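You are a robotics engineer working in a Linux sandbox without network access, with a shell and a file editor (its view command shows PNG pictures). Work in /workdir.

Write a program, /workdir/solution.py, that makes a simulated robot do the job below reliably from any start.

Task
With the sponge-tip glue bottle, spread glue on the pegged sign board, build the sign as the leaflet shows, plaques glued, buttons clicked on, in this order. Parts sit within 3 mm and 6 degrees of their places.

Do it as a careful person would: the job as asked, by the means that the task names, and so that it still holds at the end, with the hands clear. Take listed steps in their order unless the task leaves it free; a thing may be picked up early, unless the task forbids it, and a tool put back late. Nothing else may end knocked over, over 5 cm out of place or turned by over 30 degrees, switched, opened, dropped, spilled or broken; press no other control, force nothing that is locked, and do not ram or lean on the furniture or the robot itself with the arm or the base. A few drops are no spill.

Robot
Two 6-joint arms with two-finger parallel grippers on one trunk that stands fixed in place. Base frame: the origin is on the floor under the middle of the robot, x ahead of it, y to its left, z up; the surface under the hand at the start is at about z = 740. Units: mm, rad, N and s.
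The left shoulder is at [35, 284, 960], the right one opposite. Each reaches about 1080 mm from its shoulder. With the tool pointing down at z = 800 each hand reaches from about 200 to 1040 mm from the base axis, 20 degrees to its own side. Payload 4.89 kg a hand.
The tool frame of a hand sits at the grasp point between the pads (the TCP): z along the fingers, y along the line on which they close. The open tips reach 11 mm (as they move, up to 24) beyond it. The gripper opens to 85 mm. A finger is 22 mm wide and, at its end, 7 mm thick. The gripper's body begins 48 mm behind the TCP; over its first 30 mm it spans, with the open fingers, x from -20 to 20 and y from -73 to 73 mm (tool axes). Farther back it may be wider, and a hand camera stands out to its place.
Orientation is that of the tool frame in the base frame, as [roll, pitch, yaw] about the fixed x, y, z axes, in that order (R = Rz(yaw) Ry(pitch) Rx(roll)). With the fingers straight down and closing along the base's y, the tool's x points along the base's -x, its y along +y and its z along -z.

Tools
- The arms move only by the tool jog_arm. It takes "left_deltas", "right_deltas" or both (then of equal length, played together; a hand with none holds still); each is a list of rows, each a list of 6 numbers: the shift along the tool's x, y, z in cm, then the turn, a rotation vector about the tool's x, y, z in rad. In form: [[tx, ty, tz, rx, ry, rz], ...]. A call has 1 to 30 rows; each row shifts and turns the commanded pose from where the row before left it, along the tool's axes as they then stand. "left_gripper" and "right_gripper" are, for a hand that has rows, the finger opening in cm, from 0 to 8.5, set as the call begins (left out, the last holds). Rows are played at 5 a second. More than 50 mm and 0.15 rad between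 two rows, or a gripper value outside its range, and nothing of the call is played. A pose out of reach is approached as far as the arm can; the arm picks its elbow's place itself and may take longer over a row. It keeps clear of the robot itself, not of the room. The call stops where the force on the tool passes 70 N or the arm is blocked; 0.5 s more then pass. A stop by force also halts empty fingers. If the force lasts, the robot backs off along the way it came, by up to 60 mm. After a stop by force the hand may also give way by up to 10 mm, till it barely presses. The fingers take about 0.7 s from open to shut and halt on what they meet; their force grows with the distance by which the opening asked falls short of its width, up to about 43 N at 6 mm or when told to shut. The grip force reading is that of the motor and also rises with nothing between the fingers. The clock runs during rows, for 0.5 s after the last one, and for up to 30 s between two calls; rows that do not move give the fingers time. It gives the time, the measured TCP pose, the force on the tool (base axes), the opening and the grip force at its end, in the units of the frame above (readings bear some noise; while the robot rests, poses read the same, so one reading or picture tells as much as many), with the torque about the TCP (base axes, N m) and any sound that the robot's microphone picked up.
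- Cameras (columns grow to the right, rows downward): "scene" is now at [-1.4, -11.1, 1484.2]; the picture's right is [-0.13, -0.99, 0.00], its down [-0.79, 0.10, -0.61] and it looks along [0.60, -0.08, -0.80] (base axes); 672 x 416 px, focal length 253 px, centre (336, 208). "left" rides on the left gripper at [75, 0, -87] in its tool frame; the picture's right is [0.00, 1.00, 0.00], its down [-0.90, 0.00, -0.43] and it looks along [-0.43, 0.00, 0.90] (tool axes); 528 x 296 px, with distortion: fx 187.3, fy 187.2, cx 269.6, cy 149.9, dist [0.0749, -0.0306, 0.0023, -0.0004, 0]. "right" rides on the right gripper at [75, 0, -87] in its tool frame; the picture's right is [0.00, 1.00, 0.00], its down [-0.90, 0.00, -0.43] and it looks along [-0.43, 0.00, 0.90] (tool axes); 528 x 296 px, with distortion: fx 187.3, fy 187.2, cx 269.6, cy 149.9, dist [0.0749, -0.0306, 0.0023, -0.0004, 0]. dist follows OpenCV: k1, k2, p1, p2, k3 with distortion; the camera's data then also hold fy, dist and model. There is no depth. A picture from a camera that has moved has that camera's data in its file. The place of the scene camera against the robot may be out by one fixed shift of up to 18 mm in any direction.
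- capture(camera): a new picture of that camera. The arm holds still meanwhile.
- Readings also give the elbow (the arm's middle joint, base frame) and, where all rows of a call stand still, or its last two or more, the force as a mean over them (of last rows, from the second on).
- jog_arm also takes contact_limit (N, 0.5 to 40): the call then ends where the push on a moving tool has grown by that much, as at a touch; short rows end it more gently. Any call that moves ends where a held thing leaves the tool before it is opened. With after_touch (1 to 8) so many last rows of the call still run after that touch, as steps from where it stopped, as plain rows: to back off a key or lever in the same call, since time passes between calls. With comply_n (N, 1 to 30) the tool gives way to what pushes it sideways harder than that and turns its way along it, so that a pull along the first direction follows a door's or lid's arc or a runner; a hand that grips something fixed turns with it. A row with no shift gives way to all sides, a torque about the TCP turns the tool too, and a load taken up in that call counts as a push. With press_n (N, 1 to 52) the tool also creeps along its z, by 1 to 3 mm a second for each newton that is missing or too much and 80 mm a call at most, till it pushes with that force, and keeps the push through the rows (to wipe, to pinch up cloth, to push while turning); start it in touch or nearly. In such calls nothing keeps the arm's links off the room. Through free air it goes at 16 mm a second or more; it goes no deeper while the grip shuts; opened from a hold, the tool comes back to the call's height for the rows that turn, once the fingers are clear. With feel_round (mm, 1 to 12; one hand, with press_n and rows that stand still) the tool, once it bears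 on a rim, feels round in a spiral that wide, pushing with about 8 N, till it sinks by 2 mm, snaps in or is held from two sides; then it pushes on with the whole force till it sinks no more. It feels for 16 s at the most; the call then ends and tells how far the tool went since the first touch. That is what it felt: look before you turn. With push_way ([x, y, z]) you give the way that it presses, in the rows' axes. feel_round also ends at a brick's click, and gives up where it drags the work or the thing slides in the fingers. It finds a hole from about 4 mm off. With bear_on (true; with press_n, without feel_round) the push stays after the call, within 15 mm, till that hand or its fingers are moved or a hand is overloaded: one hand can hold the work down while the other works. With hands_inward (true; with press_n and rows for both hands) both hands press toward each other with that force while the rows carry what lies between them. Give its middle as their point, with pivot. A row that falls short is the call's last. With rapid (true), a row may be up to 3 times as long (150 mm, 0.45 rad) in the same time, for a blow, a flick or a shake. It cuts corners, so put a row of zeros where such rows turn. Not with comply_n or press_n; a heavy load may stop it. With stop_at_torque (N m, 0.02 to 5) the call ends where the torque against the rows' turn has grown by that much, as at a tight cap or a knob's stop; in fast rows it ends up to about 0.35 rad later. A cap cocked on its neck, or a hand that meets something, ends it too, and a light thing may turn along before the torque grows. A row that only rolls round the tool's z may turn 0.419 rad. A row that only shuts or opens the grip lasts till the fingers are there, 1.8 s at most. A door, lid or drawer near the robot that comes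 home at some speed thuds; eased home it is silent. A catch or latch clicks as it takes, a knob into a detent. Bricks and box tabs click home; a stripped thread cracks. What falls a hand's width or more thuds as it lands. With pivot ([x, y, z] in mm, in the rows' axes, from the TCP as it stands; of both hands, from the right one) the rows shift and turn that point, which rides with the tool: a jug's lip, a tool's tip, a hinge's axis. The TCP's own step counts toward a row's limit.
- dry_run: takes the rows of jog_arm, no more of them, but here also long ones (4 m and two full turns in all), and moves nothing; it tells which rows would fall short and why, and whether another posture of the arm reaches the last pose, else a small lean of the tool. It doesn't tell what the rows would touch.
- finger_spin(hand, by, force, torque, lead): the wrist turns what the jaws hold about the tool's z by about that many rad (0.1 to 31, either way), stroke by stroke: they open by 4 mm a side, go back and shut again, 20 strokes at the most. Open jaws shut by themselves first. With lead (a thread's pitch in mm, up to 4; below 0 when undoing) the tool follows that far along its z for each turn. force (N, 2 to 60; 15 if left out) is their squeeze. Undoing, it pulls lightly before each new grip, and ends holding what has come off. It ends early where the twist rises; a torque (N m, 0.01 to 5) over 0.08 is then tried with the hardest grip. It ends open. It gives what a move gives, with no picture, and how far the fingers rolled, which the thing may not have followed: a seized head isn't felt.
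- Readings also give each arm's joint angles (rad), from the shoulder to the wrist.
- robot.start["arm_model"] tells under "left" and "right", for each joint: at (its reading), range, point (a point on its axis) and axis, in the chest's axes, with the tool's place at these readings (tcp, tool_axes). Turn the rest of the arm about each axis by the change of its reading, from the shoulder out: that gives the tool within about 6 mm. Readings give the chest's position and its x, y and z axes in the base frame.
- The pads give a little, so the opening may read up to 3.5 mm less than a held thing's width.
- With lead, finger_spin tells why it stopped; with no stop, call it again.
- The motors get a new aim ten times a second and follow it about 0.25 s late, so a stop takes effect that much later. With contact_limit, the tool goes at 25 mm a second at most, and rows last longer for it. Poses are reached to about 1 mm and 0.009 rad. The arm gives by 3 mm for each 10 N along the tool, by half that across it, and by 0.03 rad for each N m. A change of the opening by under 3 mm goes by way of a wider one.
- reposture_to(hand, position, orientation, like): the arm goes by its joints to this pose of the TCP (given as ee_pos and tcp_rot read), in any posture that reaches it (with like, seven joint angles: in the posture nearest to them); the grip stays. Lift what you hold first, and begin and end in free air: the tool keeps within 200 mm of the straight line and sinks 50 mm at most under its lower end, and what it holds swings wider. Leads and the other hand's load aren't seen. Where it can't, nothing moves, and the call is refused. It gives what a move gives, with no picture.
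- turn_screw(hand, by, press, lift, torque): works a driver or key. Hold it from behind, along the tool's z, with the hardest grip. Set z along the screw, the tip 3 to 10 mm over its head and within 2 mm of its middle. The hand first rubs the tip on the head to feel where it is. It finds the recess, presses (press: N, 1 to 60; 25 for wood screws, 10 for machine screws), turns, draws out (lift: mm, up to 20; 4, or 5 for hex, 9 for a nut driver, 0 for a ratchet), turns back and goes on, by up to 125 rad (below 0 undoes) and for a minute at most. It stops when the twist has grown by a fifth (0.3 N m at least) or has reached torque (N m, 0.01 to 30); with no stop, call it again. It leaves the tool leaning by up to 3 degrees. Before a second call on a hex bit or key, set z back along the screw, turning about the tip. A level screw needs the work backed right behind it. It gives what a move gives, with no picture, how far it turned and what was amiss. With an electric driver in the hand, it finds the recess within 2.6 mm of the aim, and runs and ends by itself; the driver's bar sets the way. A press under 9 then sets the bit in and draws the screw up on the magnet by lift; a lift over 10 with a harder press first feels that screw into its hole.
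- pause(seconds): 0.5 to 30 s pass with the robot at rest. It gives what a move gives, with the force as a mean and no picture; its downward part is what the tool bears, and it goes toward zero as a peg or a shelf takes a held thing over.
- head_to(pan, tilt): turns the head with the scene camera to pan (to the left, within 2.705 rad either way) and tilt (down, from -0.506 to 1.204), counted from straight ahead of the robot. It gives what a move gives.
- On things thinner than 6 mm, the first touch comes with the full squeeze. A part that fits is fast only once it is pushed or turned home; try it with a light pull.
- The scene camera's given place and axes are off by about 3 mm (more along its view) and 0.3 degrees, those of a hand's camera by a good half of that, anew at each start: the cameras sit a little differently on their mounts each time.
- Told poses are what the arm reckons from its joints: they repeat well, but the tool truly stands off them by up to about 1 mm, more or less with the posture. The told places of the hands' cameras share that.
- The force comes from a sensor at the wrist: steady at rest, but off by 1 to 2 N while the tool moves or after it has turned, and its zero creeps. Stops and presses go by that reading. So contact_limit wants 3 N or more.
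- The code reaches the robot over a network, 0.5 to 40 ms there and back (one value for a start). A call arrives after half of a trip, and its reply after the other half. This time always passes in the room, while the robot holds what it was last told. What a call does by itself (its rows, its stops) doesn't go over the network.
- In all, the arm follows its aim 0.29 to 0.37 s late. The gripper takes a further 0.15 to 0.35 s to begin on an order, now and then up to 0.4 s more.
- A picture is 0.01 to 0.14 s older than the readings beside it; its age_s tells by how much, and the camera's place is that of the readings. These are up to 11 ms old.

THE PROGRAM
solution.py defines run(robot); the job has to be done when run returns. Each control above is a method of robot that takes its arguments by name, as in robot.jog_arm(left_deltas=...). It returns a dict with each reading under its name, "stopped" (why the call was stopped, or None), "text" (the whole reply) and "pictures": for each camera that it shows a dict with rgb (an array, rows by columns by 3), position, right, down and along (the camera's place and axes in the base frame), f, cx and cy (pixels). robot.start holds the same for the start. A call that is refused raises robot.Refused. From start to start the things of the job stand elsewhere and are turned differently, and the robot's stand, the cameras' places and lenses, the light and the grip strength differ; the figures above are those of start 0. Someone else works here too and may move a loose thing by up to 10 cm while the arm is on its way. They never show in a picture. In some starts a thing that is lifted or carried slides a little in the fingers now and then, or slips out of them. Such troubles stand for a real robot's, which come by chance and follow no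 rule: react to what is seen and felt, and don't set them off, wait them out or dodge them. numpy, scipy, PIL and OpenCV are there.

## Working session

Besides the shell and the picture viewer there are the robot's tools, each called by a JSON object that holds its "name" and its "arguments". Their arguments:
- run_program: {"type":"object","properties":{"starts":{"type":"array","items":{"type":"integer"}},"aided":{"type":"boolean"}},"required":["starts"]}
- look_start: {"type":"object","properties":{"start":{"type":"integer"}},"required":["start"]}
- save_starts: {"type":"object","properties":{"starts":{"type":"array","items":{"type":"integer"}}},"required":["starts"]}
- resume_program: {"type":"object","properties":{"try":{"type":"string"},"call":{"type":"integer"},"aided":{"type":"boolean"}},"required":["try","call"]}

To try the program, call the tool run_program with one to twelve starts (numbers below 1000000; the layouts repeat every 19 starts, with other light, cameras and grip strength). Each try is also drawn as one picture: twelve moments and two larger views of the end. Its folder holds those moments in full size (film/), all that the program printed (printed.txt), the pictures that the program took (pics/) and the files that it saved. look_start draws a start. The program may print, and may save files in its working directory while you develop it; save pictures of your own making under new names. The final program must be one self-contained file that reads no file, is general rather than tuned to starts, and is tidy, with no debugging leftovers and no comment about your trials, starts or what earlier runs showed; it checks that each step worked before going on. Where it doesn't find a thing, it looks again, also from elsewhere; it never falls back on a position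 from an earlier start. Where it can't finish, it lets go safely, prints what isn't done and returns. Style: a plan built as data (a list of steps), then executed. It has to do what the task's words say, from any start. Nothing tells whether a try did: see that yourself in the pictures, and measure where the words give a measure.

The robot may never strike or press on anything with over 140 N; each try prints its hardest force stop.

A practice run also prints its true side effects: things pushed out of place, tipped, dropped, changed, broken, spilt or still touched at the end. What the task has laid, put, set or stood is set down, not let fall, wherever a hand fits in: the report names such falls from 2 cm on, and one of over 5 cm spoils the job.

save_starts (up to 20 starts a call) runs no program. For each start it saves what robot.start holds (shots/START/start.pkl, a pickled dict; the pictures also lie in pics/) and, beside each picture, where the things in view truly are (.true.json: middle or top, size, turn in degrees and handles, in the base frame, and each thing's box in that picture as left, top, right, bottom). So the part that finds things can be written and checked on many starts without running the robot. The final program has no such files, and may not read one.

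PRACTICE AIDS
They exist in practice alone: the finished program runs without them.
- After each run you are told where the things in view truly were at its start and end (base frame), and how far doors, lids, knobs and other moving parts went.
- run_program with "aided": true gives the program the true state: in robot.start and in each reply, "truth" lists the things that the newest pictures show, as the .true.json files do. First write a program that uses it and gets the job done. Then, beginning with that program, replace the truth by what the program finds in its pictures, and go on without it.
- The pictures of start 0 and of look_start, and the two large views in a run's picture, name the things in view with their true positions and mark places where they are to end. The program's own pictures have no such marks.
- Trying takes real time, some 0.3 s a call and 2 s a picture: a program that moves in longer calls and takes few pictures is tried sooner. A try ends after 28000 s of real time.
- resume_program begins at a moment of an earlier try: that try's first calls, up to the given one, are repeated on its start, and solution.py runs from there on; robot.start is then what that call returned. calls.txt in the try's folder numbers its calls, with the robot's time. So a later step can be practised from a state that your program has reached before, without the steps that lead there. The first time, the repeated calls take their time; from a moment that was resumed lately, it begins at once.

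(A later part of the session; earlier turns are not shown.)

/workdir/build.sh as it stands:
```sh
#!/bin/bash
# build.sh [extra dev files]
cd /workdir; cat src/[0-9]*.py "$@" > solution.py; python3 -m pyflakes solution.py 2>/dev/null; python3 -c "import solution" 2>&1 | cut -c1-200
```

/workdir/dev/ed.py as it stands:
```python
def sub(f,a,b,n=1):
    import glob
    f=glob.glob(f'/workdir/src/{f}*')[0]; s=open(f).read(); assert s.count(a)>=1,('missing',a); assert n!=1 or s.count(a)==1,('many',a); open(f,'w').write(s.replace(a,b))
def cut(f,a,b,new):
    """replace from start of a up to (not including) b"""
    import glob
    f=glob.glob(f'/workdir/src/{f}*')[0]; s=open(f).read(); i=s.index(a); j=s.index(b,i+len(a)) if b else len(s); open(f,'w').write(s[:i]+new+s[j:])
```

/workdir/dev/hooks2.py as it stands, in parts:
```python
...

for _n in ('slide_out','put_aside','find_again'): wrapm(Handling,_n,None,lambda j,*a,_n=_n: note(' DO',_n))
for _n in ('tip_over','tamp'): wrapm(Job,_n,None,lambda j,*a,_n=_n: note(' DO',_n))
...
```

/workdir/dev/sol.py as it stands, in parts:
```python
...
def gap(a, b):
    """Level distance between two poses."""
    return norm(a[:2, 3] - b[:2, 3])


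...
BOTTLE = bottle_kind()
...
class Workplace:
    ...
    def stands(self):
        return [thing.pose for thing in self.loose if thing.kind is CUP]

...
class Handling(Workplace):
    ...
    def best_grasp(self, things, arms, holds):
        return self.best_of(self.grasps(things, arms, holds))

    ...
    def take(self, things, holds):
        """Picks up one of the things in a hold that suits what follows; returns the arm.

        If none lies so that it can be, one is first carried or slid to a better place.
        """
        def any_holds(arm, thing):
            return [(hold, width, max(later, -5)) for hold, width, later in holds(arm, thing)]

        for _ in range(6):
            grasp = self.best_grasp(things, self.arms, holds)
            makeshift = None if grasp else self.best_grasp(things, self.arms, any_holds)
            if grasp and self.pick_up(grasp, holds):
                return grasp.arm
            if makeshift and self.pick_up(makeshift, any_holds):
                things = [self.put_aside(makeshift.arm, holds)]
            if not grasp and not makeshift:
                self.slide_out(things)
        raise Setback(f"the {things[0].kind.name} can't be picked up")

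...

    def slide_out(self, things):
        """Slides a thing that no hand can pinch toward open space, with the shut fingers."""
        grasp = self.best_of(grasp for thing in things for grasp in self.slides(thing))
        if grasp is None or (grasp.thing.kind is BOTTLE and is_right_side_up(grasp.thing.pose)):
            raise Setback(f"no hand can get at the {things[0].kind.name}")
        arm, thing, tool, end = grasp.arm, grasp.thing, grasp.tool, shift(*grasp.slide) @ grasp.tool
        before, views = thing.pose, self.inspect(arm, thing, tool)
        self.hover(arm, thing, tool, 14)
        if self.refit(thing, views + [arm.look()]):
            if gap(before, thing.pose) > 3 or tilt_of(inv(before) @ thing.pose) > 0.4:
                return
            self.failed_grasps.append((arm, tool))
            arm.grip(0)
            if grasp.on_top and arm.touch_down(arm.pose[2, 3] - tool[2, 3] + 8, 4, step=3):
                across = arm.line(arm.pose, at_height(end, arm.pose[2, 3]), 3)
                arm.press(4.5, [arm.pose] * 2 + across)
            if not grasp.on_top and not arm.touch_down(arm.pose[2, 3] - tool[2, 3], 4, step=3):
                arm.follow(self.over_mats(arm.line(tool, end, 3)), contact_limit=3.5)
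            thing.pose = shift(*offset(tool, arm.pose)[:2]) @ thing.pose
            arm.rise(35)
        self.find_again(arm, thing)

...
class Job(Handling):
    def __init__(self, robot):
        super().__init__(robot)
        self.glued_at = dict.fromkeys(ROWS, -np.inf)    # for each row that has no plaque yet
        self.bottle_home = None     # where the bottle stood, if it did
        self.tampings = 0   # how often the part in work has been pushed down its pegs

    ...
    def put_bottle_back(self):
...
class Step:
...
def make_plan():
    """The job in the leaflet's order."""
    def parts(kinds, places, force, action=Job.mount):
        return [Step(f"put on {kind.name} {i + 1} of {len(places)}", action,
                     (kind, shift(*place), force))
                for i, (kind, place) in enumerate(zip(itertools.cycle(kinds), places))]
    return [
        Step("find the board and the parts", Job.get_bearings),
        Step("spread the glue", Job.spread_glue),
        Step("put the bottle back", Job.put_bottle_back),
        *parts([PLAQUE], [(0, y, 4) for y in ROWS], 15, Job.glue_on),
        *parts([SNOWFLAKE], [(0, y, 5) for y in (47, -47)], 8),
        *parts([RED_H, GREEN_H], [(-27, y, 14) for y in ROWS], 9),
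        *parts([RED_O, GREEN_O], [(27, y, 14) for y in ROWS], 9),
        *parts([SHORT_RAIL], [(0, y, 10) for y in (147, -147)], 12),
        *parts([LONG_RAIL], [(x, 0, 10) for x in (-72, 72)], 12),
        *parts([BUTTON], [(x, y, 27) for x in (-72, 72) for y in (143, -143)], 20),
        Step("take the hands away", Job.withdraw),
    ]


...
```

View /workdir/runs/027_start200/film.png

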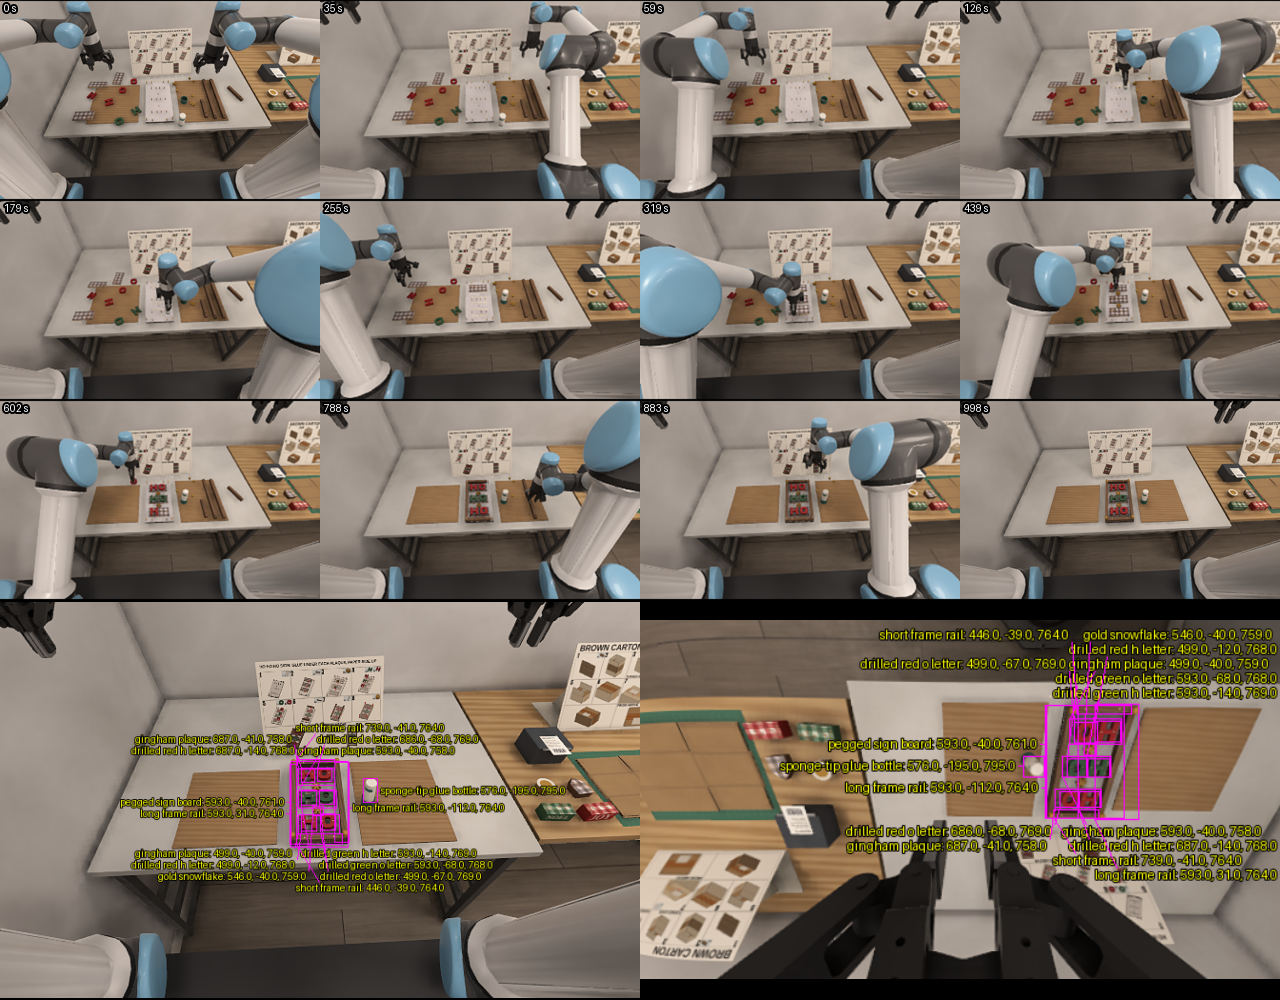

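```bash
cd /workdir && cat > dev/ends.py <<'E'
import sys,glob,cv2,numpy as np
run=sys.argv[1]; tiles=[]; hand=[]
for d in sorted(glob.glob(f'/workdir/runs/{run}_start*')):
    f=sorted(glob.glob(d+'/film/11_*.png'))[0]
    im=cv2.imread(f).astype(np.float32)
    r=(im[...,2]>1.9*im[...,1]+10).astype(np.float32); r[:,:200]=0; r[:,440:]=0; r[:140]=0
    r=cv2.GaussianBlur(r,(0,0),28); y,x=np.unravel_index(r.argmax(),r.shape)
    t=cv2.getRectSubPix(im.astype(np.uint8),(130,130),(float(x),float(y)))
    t=cv2.resize(t,None,fx=3,fy=3,interpolation=cv2.INTER_CUBIC)
    cv2.putText(t,d.split('start')[-1],(4,18),0,.6,(0,255,255),2); tiles.append(t)
while len(tiles)%4: tiles.append(tiles[0]*0)
cv2.imwrite('/workdir/dev/ends.png',np.vstack([np.hstack(tiles[i:i+4]) for i in range(0,len(tiles),4)]))
E
./py dev/ends.py 027
```

```text
(no output)
```

View /workdir/dev/ends.png

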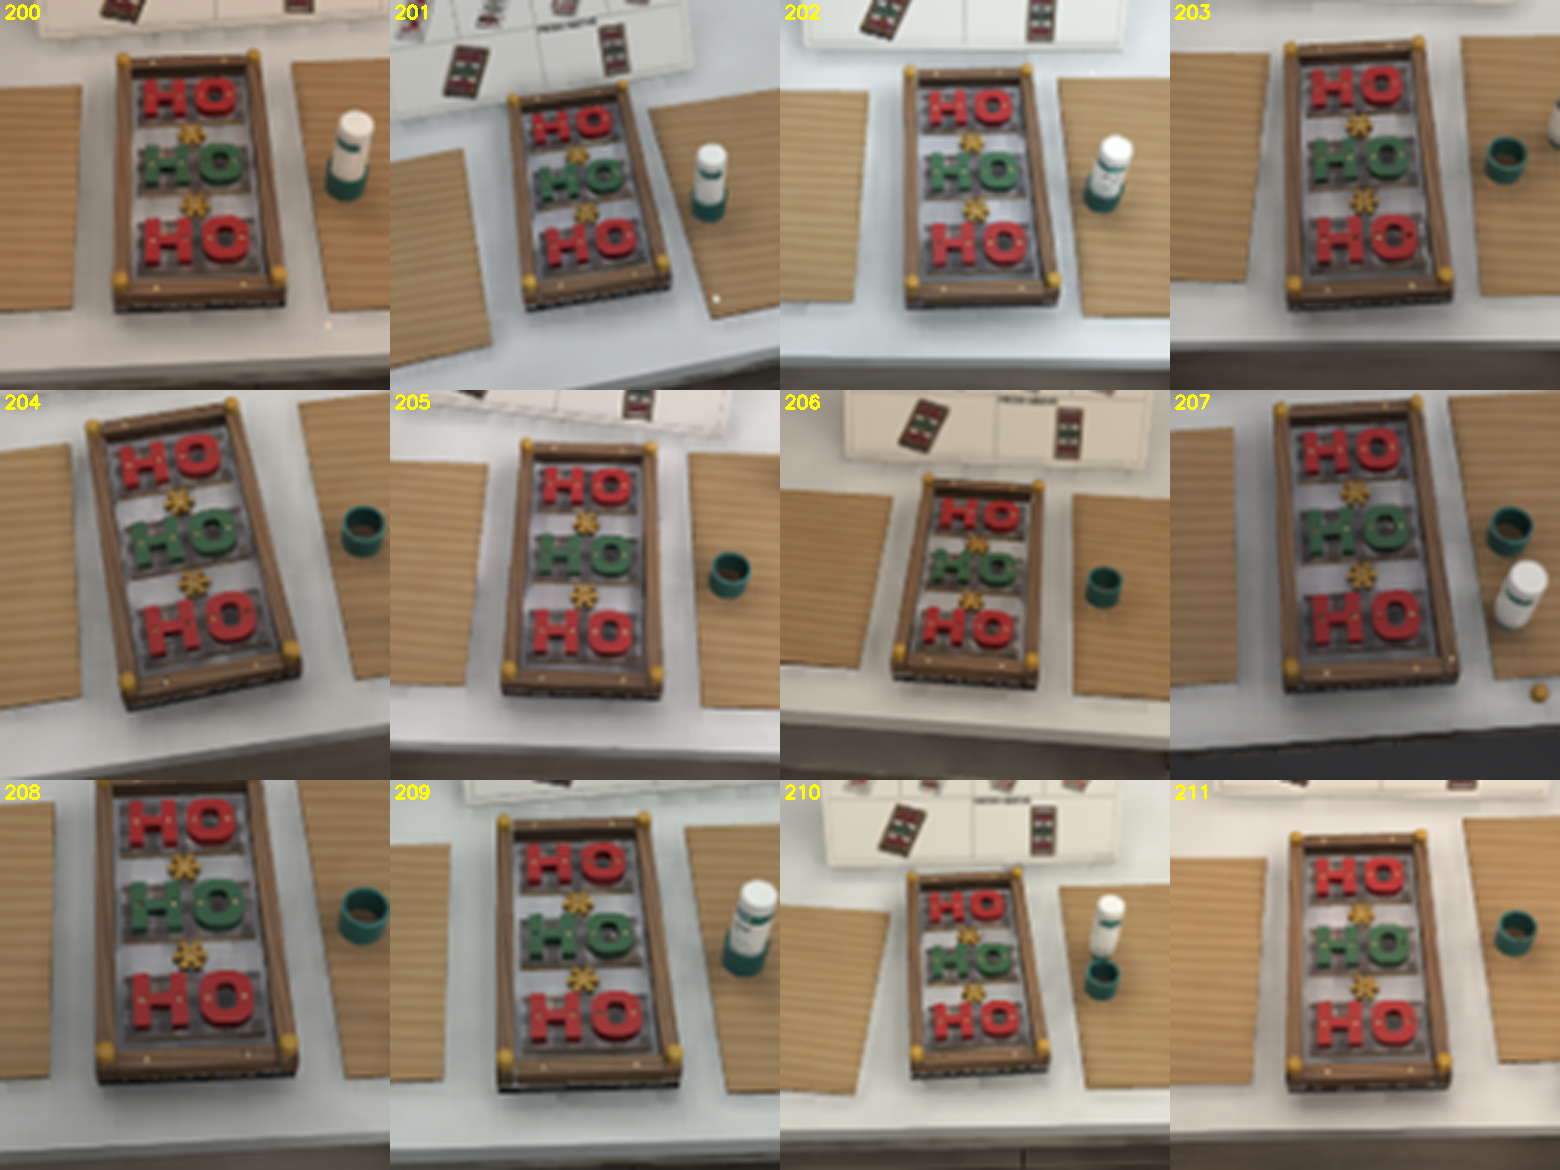

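```bash
cd /workdir && awk '$2>150 && $2<262' runs/027_start200/calls.txt | cut -c1-170 | head -90
```

```text
102 150.4 s jog_arm
103 150.4 s capture
104 152.4 s jog_arm
105 154.8 s jog_arm
106 159.5 s jog_arm
107 160.8 s jog_arm
108 160.8 s capture
109 163.2 s jog_arm
110 163.3 s capture
111 165.2 s jog_arm
112 166.4 s jog_arm
113 168.6 s jog_arm
114 173.3 s jog_arm
115 174.7 s jog_arm
116 174.7 s capture
117 177.1 s jog_arm
118 177.1 s capture
119 179.1 s jog_arm
120 180.2 s jog_arm
121 181.3 s jog_arm
122 183.6 s jog_arm
123 188.3 s jog_arm
124 189.7 s jog_arm
125 189.7 s capture
126 192.9 s jog_arm
127 193.0 s capture
128 194.9 s jog_arm
129 198.3 s jog_arm
130 199.6 s jog_arm
131 201.0 s jog_arm
132 202.7 s jog_arm
133 202.7 s capture
134 204.4 s jog_arm
135 204.4 s capture
136 207.9 s jog_arm
137 211.1 s jog_arm
138 211.1 s capture
139 213.3 s jog_arm
140 213.3 s capture
141 216.3 s jog_arm
142 216.3 s capture
143 218.8 s jog_arm
144 220.5 s jog_arm
145 222.5 s jog_arm
146 223.6 s jog_arm
147 227.2 s jog_arm
148 227.2 s capture
149 229.2 s jog_arm
150 231.2 s jog_arm
151 233.3 s jog_arm
152 237.6 s jog_arm
153 238.5 s jog_arm
154 239.4 s jog_arm
155 240.4 s jog_arm
156 241.3 s jog_arm
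157 242.2 s jog_arm
158 245.3 s jog_arm
159 247.1 s jog_arm
160 248.4 s jog_arm
161 249.5 s jog_arm
162 249.6 s capture
163 251.0 s dry_run
164 251.1 s dry_run
165 255.1 s jog_arm
166 255.1 s capture
167 255.2 s dry_run
168 257.3 s jog_arm
169 257.3 s capture
170 257.8 s dry_run
171 259.2 s jog_arm
172 259.2 s capture
173 261.6 s jog_arm
```

```bash
cd /workdir && cat dev/mont.py | cut -c1-200; cat > dev/seq.py <<'E'
import sys,glob,cv2,numpy as np
d,a,b=sys.argv[1],int(sys.argv[2]),int(sys.argv[3]); n=int(sys.argv[4]) if len(sys.argv)>4 else 3
T=[]
for f in sorted(glob.glob(f'/workdir/runs/{d}/pics/*.png')):
    k=int(f.split('/')[-1].split('_')[0])
    if a<=k<=b:
        im=np.ascontiguousarray(cv2.imread(f)[::-1,::-1]); cv2.putText(im,f.split('/')[-1],(4,18),0,.6,(0,255,255),2); T.append(im)
while len(T)%n: T.append(T[0]*0)
cv2.imwrite('/workdir/dev/seq.png',np.vstack([np.hstack(T[i:i+n]) for i in range(0,len(T),n)]))
E
./py dev/seq.py 027_start200 118 146
```

```text
import sys,cv2,numpy as np
def mont(files,out,cols=2,scale=1.5,rot=True,crop=None):
    ims=[cv2.imread(f) if isinstance(f,str) else f for f in files]
    if crop: ims=[i[crop[1]:crop[3],crop[0]:crop[2]] for i in ims]
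    if rot: ims=[i[::-1,::-1] for i in ims]
    ims=[cv2.resize(i,None,fx=scale,fy=scale,interpolation=cv2.INTER_CUBIC) for i in ims]
    h=max(i.shape[0] for i in ims); w=max(i.shape[1] for i in ims)
    ims=[cv2.copyMakeBorder(i,0,h-i.shape[0]+2,0,w-i.shape[1]+2,cv2.BORDER_CONSTANT) for i in ims]
    while len(ims)%cols: ims.append(np.zeros_like(ims[0]))
    cv2.imwrite(out,np.vstack([np.hstack(ims[i:i+cols]) for i in range(0,len(ims),cols)]))
```

View /workdir/dev/seq.png

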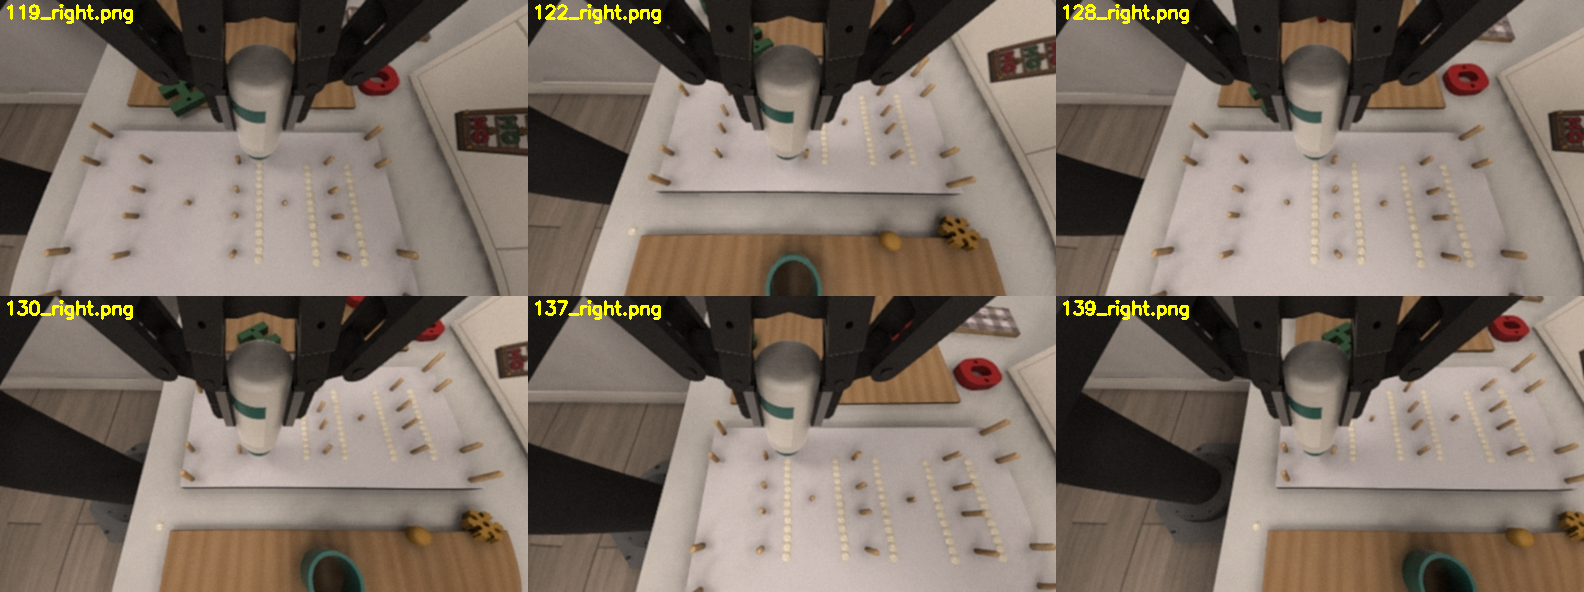

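```bash
cd /workdir && grep -n -B2 -A12 "^class Thing" src/*.py | cut -c1-160; cat > /tmp/e1.py <<'E'
import sys; sys.path.insert(0,'/workdir/dev')
from ed import *
sub('80','''                self.slide_out(things)
''','''                self.make_room(things)
''')
sub('80','''    def slide_out(self, things):''','''    def make_room(self, things):''')
sub('80','''        If none lies so that it can be, one is first carried or slid to a better place.''',
'''        If none lies so that it can be, one is first carried to a better place, or room is made.''')
sub('90','''    # Glue

''','''    def make_room(self, things):
        """The bottle keeps the hands off what lies beside it, so it is the first to be moved."""
        bottles = [thing for thing in self.loose if thing.kind is BOTTLE and thing not in things]
        for bottle, stand, thing in itertools.product(bottles, self.stands(), things):
            in_the_way = gap(bottle.pose, thing.pose) < min(120, gap(stand, thing.pose) - 20)
            if in_the_way and self.best_grasp([bottle], self.arms, self.bottle_holds):
                self.bottle_home = stand
                self.take([bottle], self.bottle_holds)
                return self.put_bottle_back()
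        return super().make_room(things)

    # Glue

''')
sub('90','''        self.bottle_home = None     # where the bottle stood, if it did''','''        self.bottle_home = None     # where the bottle is to stand; none if it was found lying''')
sub('90','''        Step("take the hands away", Job.withdraw),''','''        Step("leave the bottle standing", Job.put_bottle_back),
        Step("take the hands away", Job.withdraw),''')
E
python3 /tmp/e1.py && sed -i "s/'slide_out'/'make_room'/" dev/hooks2.py && grep -c slide_out dev/hooks*.py src/*.py; python3 dev/mkresume.py 025_start150 'put on button 4'; ./build.sh dev/hooks.py dev/hooks2.py dev/resume.py
```

```text
src/40_kinds.py-190-
src/40_kinds.py-191-@dataclass(eq=False)
src/40_kinds.py:192:class Thing:
src/40_kinds.py-193-    kind: Kind
src/40_kinds.py-194-    pose: np.ndarray
src/40_kinds.py-195-    score: float = 1.0
src/40_kinds.py-196-
src/40_kinds.py-197-    def cloud(self):
src/40_kinds.py-198-        return apply(self.pose, self.kind.cloud)
src/40_kinds.py-199-
src/40_kinds.py-200-    def overlaps(self, other):
src/40_kinds.py-201-        """Whether much of either one lies within the other's bounds, not just on top of it."""
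src/40_kinds.py-202-        if gap(self.pose, other.pose) > norm(self.kind.half) + norm(other.kind.half):
src/40_kinds.py-203-            return False
src/40_kinds.py-204-        limit = 0.12 if self.kind in RAILS and other.kind in RAILS else 0.45
dev/hooks.py:0
dev/hooks2.py:0
src/00_head.py:0
src/10_shapes.py:0
src/20_gripper.py:0
src/30_view.py:0
src/40_kinds.py:0
src/50_search.py:0
src/60_arm.py:0
src/70_table.py:0
src/80_hands.py:0
src/90_job.py:0
025_start150 call 609 put on button 4 of 4 18 3
```

{"name": "resume_program", "arguments": {"try": "027_start207", "call": 669}}

```text
start 207: the program ran to its end; ended at 1024 s after 55 calls; force stops 0; side effects: none; picture: runs/030_start207/film.png
truly, at the start (base frame, mm): sponge-tip glue bottle middle [288.0, -182.0, 795.0], turned 140.0 degrees; pegged sign board middle [385.0, -45.0, 761.0], turned -90.0 degrees; gingham plaque middle [526.0, 361.0, 750.0], turned -58.0 degrees; drilled red h letter middle [322.0, 375.0, 751.0], turned 179.0 degrees; drilled red o letter middle [512.0, 197.0, 752.0], turned -172.0 degrees; gingham plaque middle [345.0, 287.0, 750.0], turned 1.0 degrees; drilled green h letter middle [313.0, 111.0, 752.0], turned 118.0 degrees; drilled green o letter middle [260.0, 199.0, 752.0], turned -103.0 degrees; gingham plaque middle [232.0, 351.0, 748.0], turned 75.0 degrees; drilled red h letter middle [491.0, 83.0, 752.0], turned -99.0 degrees; drilled red o letter middle [407.0, 90.0, 752.0], turned 124.0 degrees; long frame rail middle [396.0, -355.0, 756.0], turned -90.0 degrees; short frame rail middle [314.0, -305.0, 756.0], turned 0.0 degrees; gold snowflake middle [531.0, -154.0, 749.0], turned 5.0 degrees; long frame rail middle [421.0, -406.0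, 756.0], turned 98.0 degrees; short frame rail middle [539.0, -323.0, 756.0], turned 1.0 degrees
truly, at the end (base frame, mm): sponge-tip glue bottle middle [376.0, -195.0, 795.0], turned 135.0 degrees; pegged sign board middle [385.0, -45.0, 761.0], turned -90.0 degrees; gingham plaque middle [385.0, -45.0, 758.0], turned -90.0 degrees; drilled red h letter middle [291.0, -17.0, 769.0], turned -90.0 degrees; drilled red o letter middle [291.0, -71.0, 768.0], turned 90.0 degrees; gingham plaque middle [479.0, -45.0, 758.0], turned 89.0 degrees; drilled green h letter middle [385.0, -17.0, 768.0], turned 90.0 degrees; drilled green o letter middle [385.0, -71.0, 768.0], turned -90.0 degrees; gingham plaque middle [291.0, -43.0, 759.0], turned 89.0 degrees; drilled red h letter middle [479.0, -18.0, 768.0], turned -90.0 degrees; drilled red o letter middle [479.0, -72.0, 768.0], turned 89.0 degrees; long frame rail middle [385.0, -116.0, 764.0], turned -90.0 degrees; short frame rail middle [532.0, -45.0, 764.0], turned 90.0 degrees; gold snowflake middle [432.0, -45.0, 759.0], turned -90.0 degrees; long frame rail middle [385.0, 28.0, 764.0], turned -90.0 degrees; short frame rail middle [238.0, -44.0, 764.0], turned 89.0 degrees
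The sign is built.
setbacks 0
```

```bash
cd /workdir && grep -v '^   \.' runs/030_start207/trace.txt | cut -c1-190 | head -60; grep -i click runs/030_start207/trace.txt | cut -c1-300; ./build.sh; md5sum solution.py; wc -l solution.py; awk 'length>100' solution.py | wc -l
```

```text
 bias left [-1.28 -0.57 -0.46]
 bias right [-1.14 -0.18 -0.18]
STEP put on button 4 of 4
 choose right [ 287.09 -184.04  795.  ] merit 8.53 hold [-0. -0. 25.] w 33 tilt 0.00 room 60.00
 choose right [ 287.09 -184.04  795.  ] merit 8.53 hold [-0. -0. 25.] w 33 tilt 0.00 room 60.00
 refit glue bottle [0, 1] True [0.74 0.75 0.72 0.72 0.72 0.72 0.74] col 1.00 moved [-0.66  2.3   0.   -0.    0.   -0.02] z 795.00 tilt 0.50 0.00
 choose right [ 286.43 -181.75  795.  ] merit 8.56 hold [-0. -0. 25.] w 33 tilt 0.00 room 60.00
 refit glue bottle [0, 1, 2] True [0.76 0.76 0.77 0.77 0.77 0.77 0.77] col 1.00 moved [ 0.    0.02 -0.    0.   -0.   -0.02] z 795.00 tilt 0.36 0.00
 load glue bottle 3 [0.71 0.69] change [-0.16 -0.57 -0.    0.12 -0.82  0.  ] loose [  0.06  -0.86  -0.18 -11.01  -9.4    0.07]
 refit glue bottle [4, 5] True [0.8  0.81 0.79 0.79 0.79 0.79 0.8 ] col 1.00 moved [-0.48 -0.01  0.2  -3.7   3.41 -0.01] z 795.00 tilt 0.12 0.00
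 choose right [ 212.61 -201.68  746.78] merit 5.92 hold [ 3.08  0.   21.72] w 16 tilt 16.15 room 9.31
 refit button [6, 7] True [1.07 1.06 1.   0.7  1.   0.7  1.15] col 1.00 moved [ -0.33   3.21   0.22  16.46 -31.37  -0.12] z 747.00 tilt 1.22 0.00
 choose right [ 212.28 -198.46  747.  ] merit 5.83 hold [ 3.08  0.   21.72] w 16 tilt 14.32 room 9.87
 refit button [6, 7, 8] True [1.05 1.07 0.99 0.67 0.99 0.67 1.15] col 1.00 moved [-0.04 -0.15 -0.   -0.   -0.   -0.23] z 747.00 tilt 2.27 0.00
 load button 9 [0.72 0.85] change [ -0.34  -0.89   0.5    3.76 -14.48   0.94] loose [ -0.34  -0.89   0.5    3.76 -14.48   0.94]
 board 9 0.69 0.24 [ 0.46  0.56 -2.14]
 board 10 0.62 0.25 [ 0.23 -0.11  0.35]
 seat button [0.98 1.01] by touch [-0.04 -0.36 -4.  ]
STEP leave the bottle standing
STEP take the hands away
41788f96e47d87c82a1591c643b4c2a7  solution.py
2213 solution.py
0
```

```bash
cd /workdir && rm -rf dev/src_v9 && cp -r src dev/src_v9 && md5sum solution.py
```

```text
41788f96e47d87c82a1591c643b4c2a7  solution.py
```

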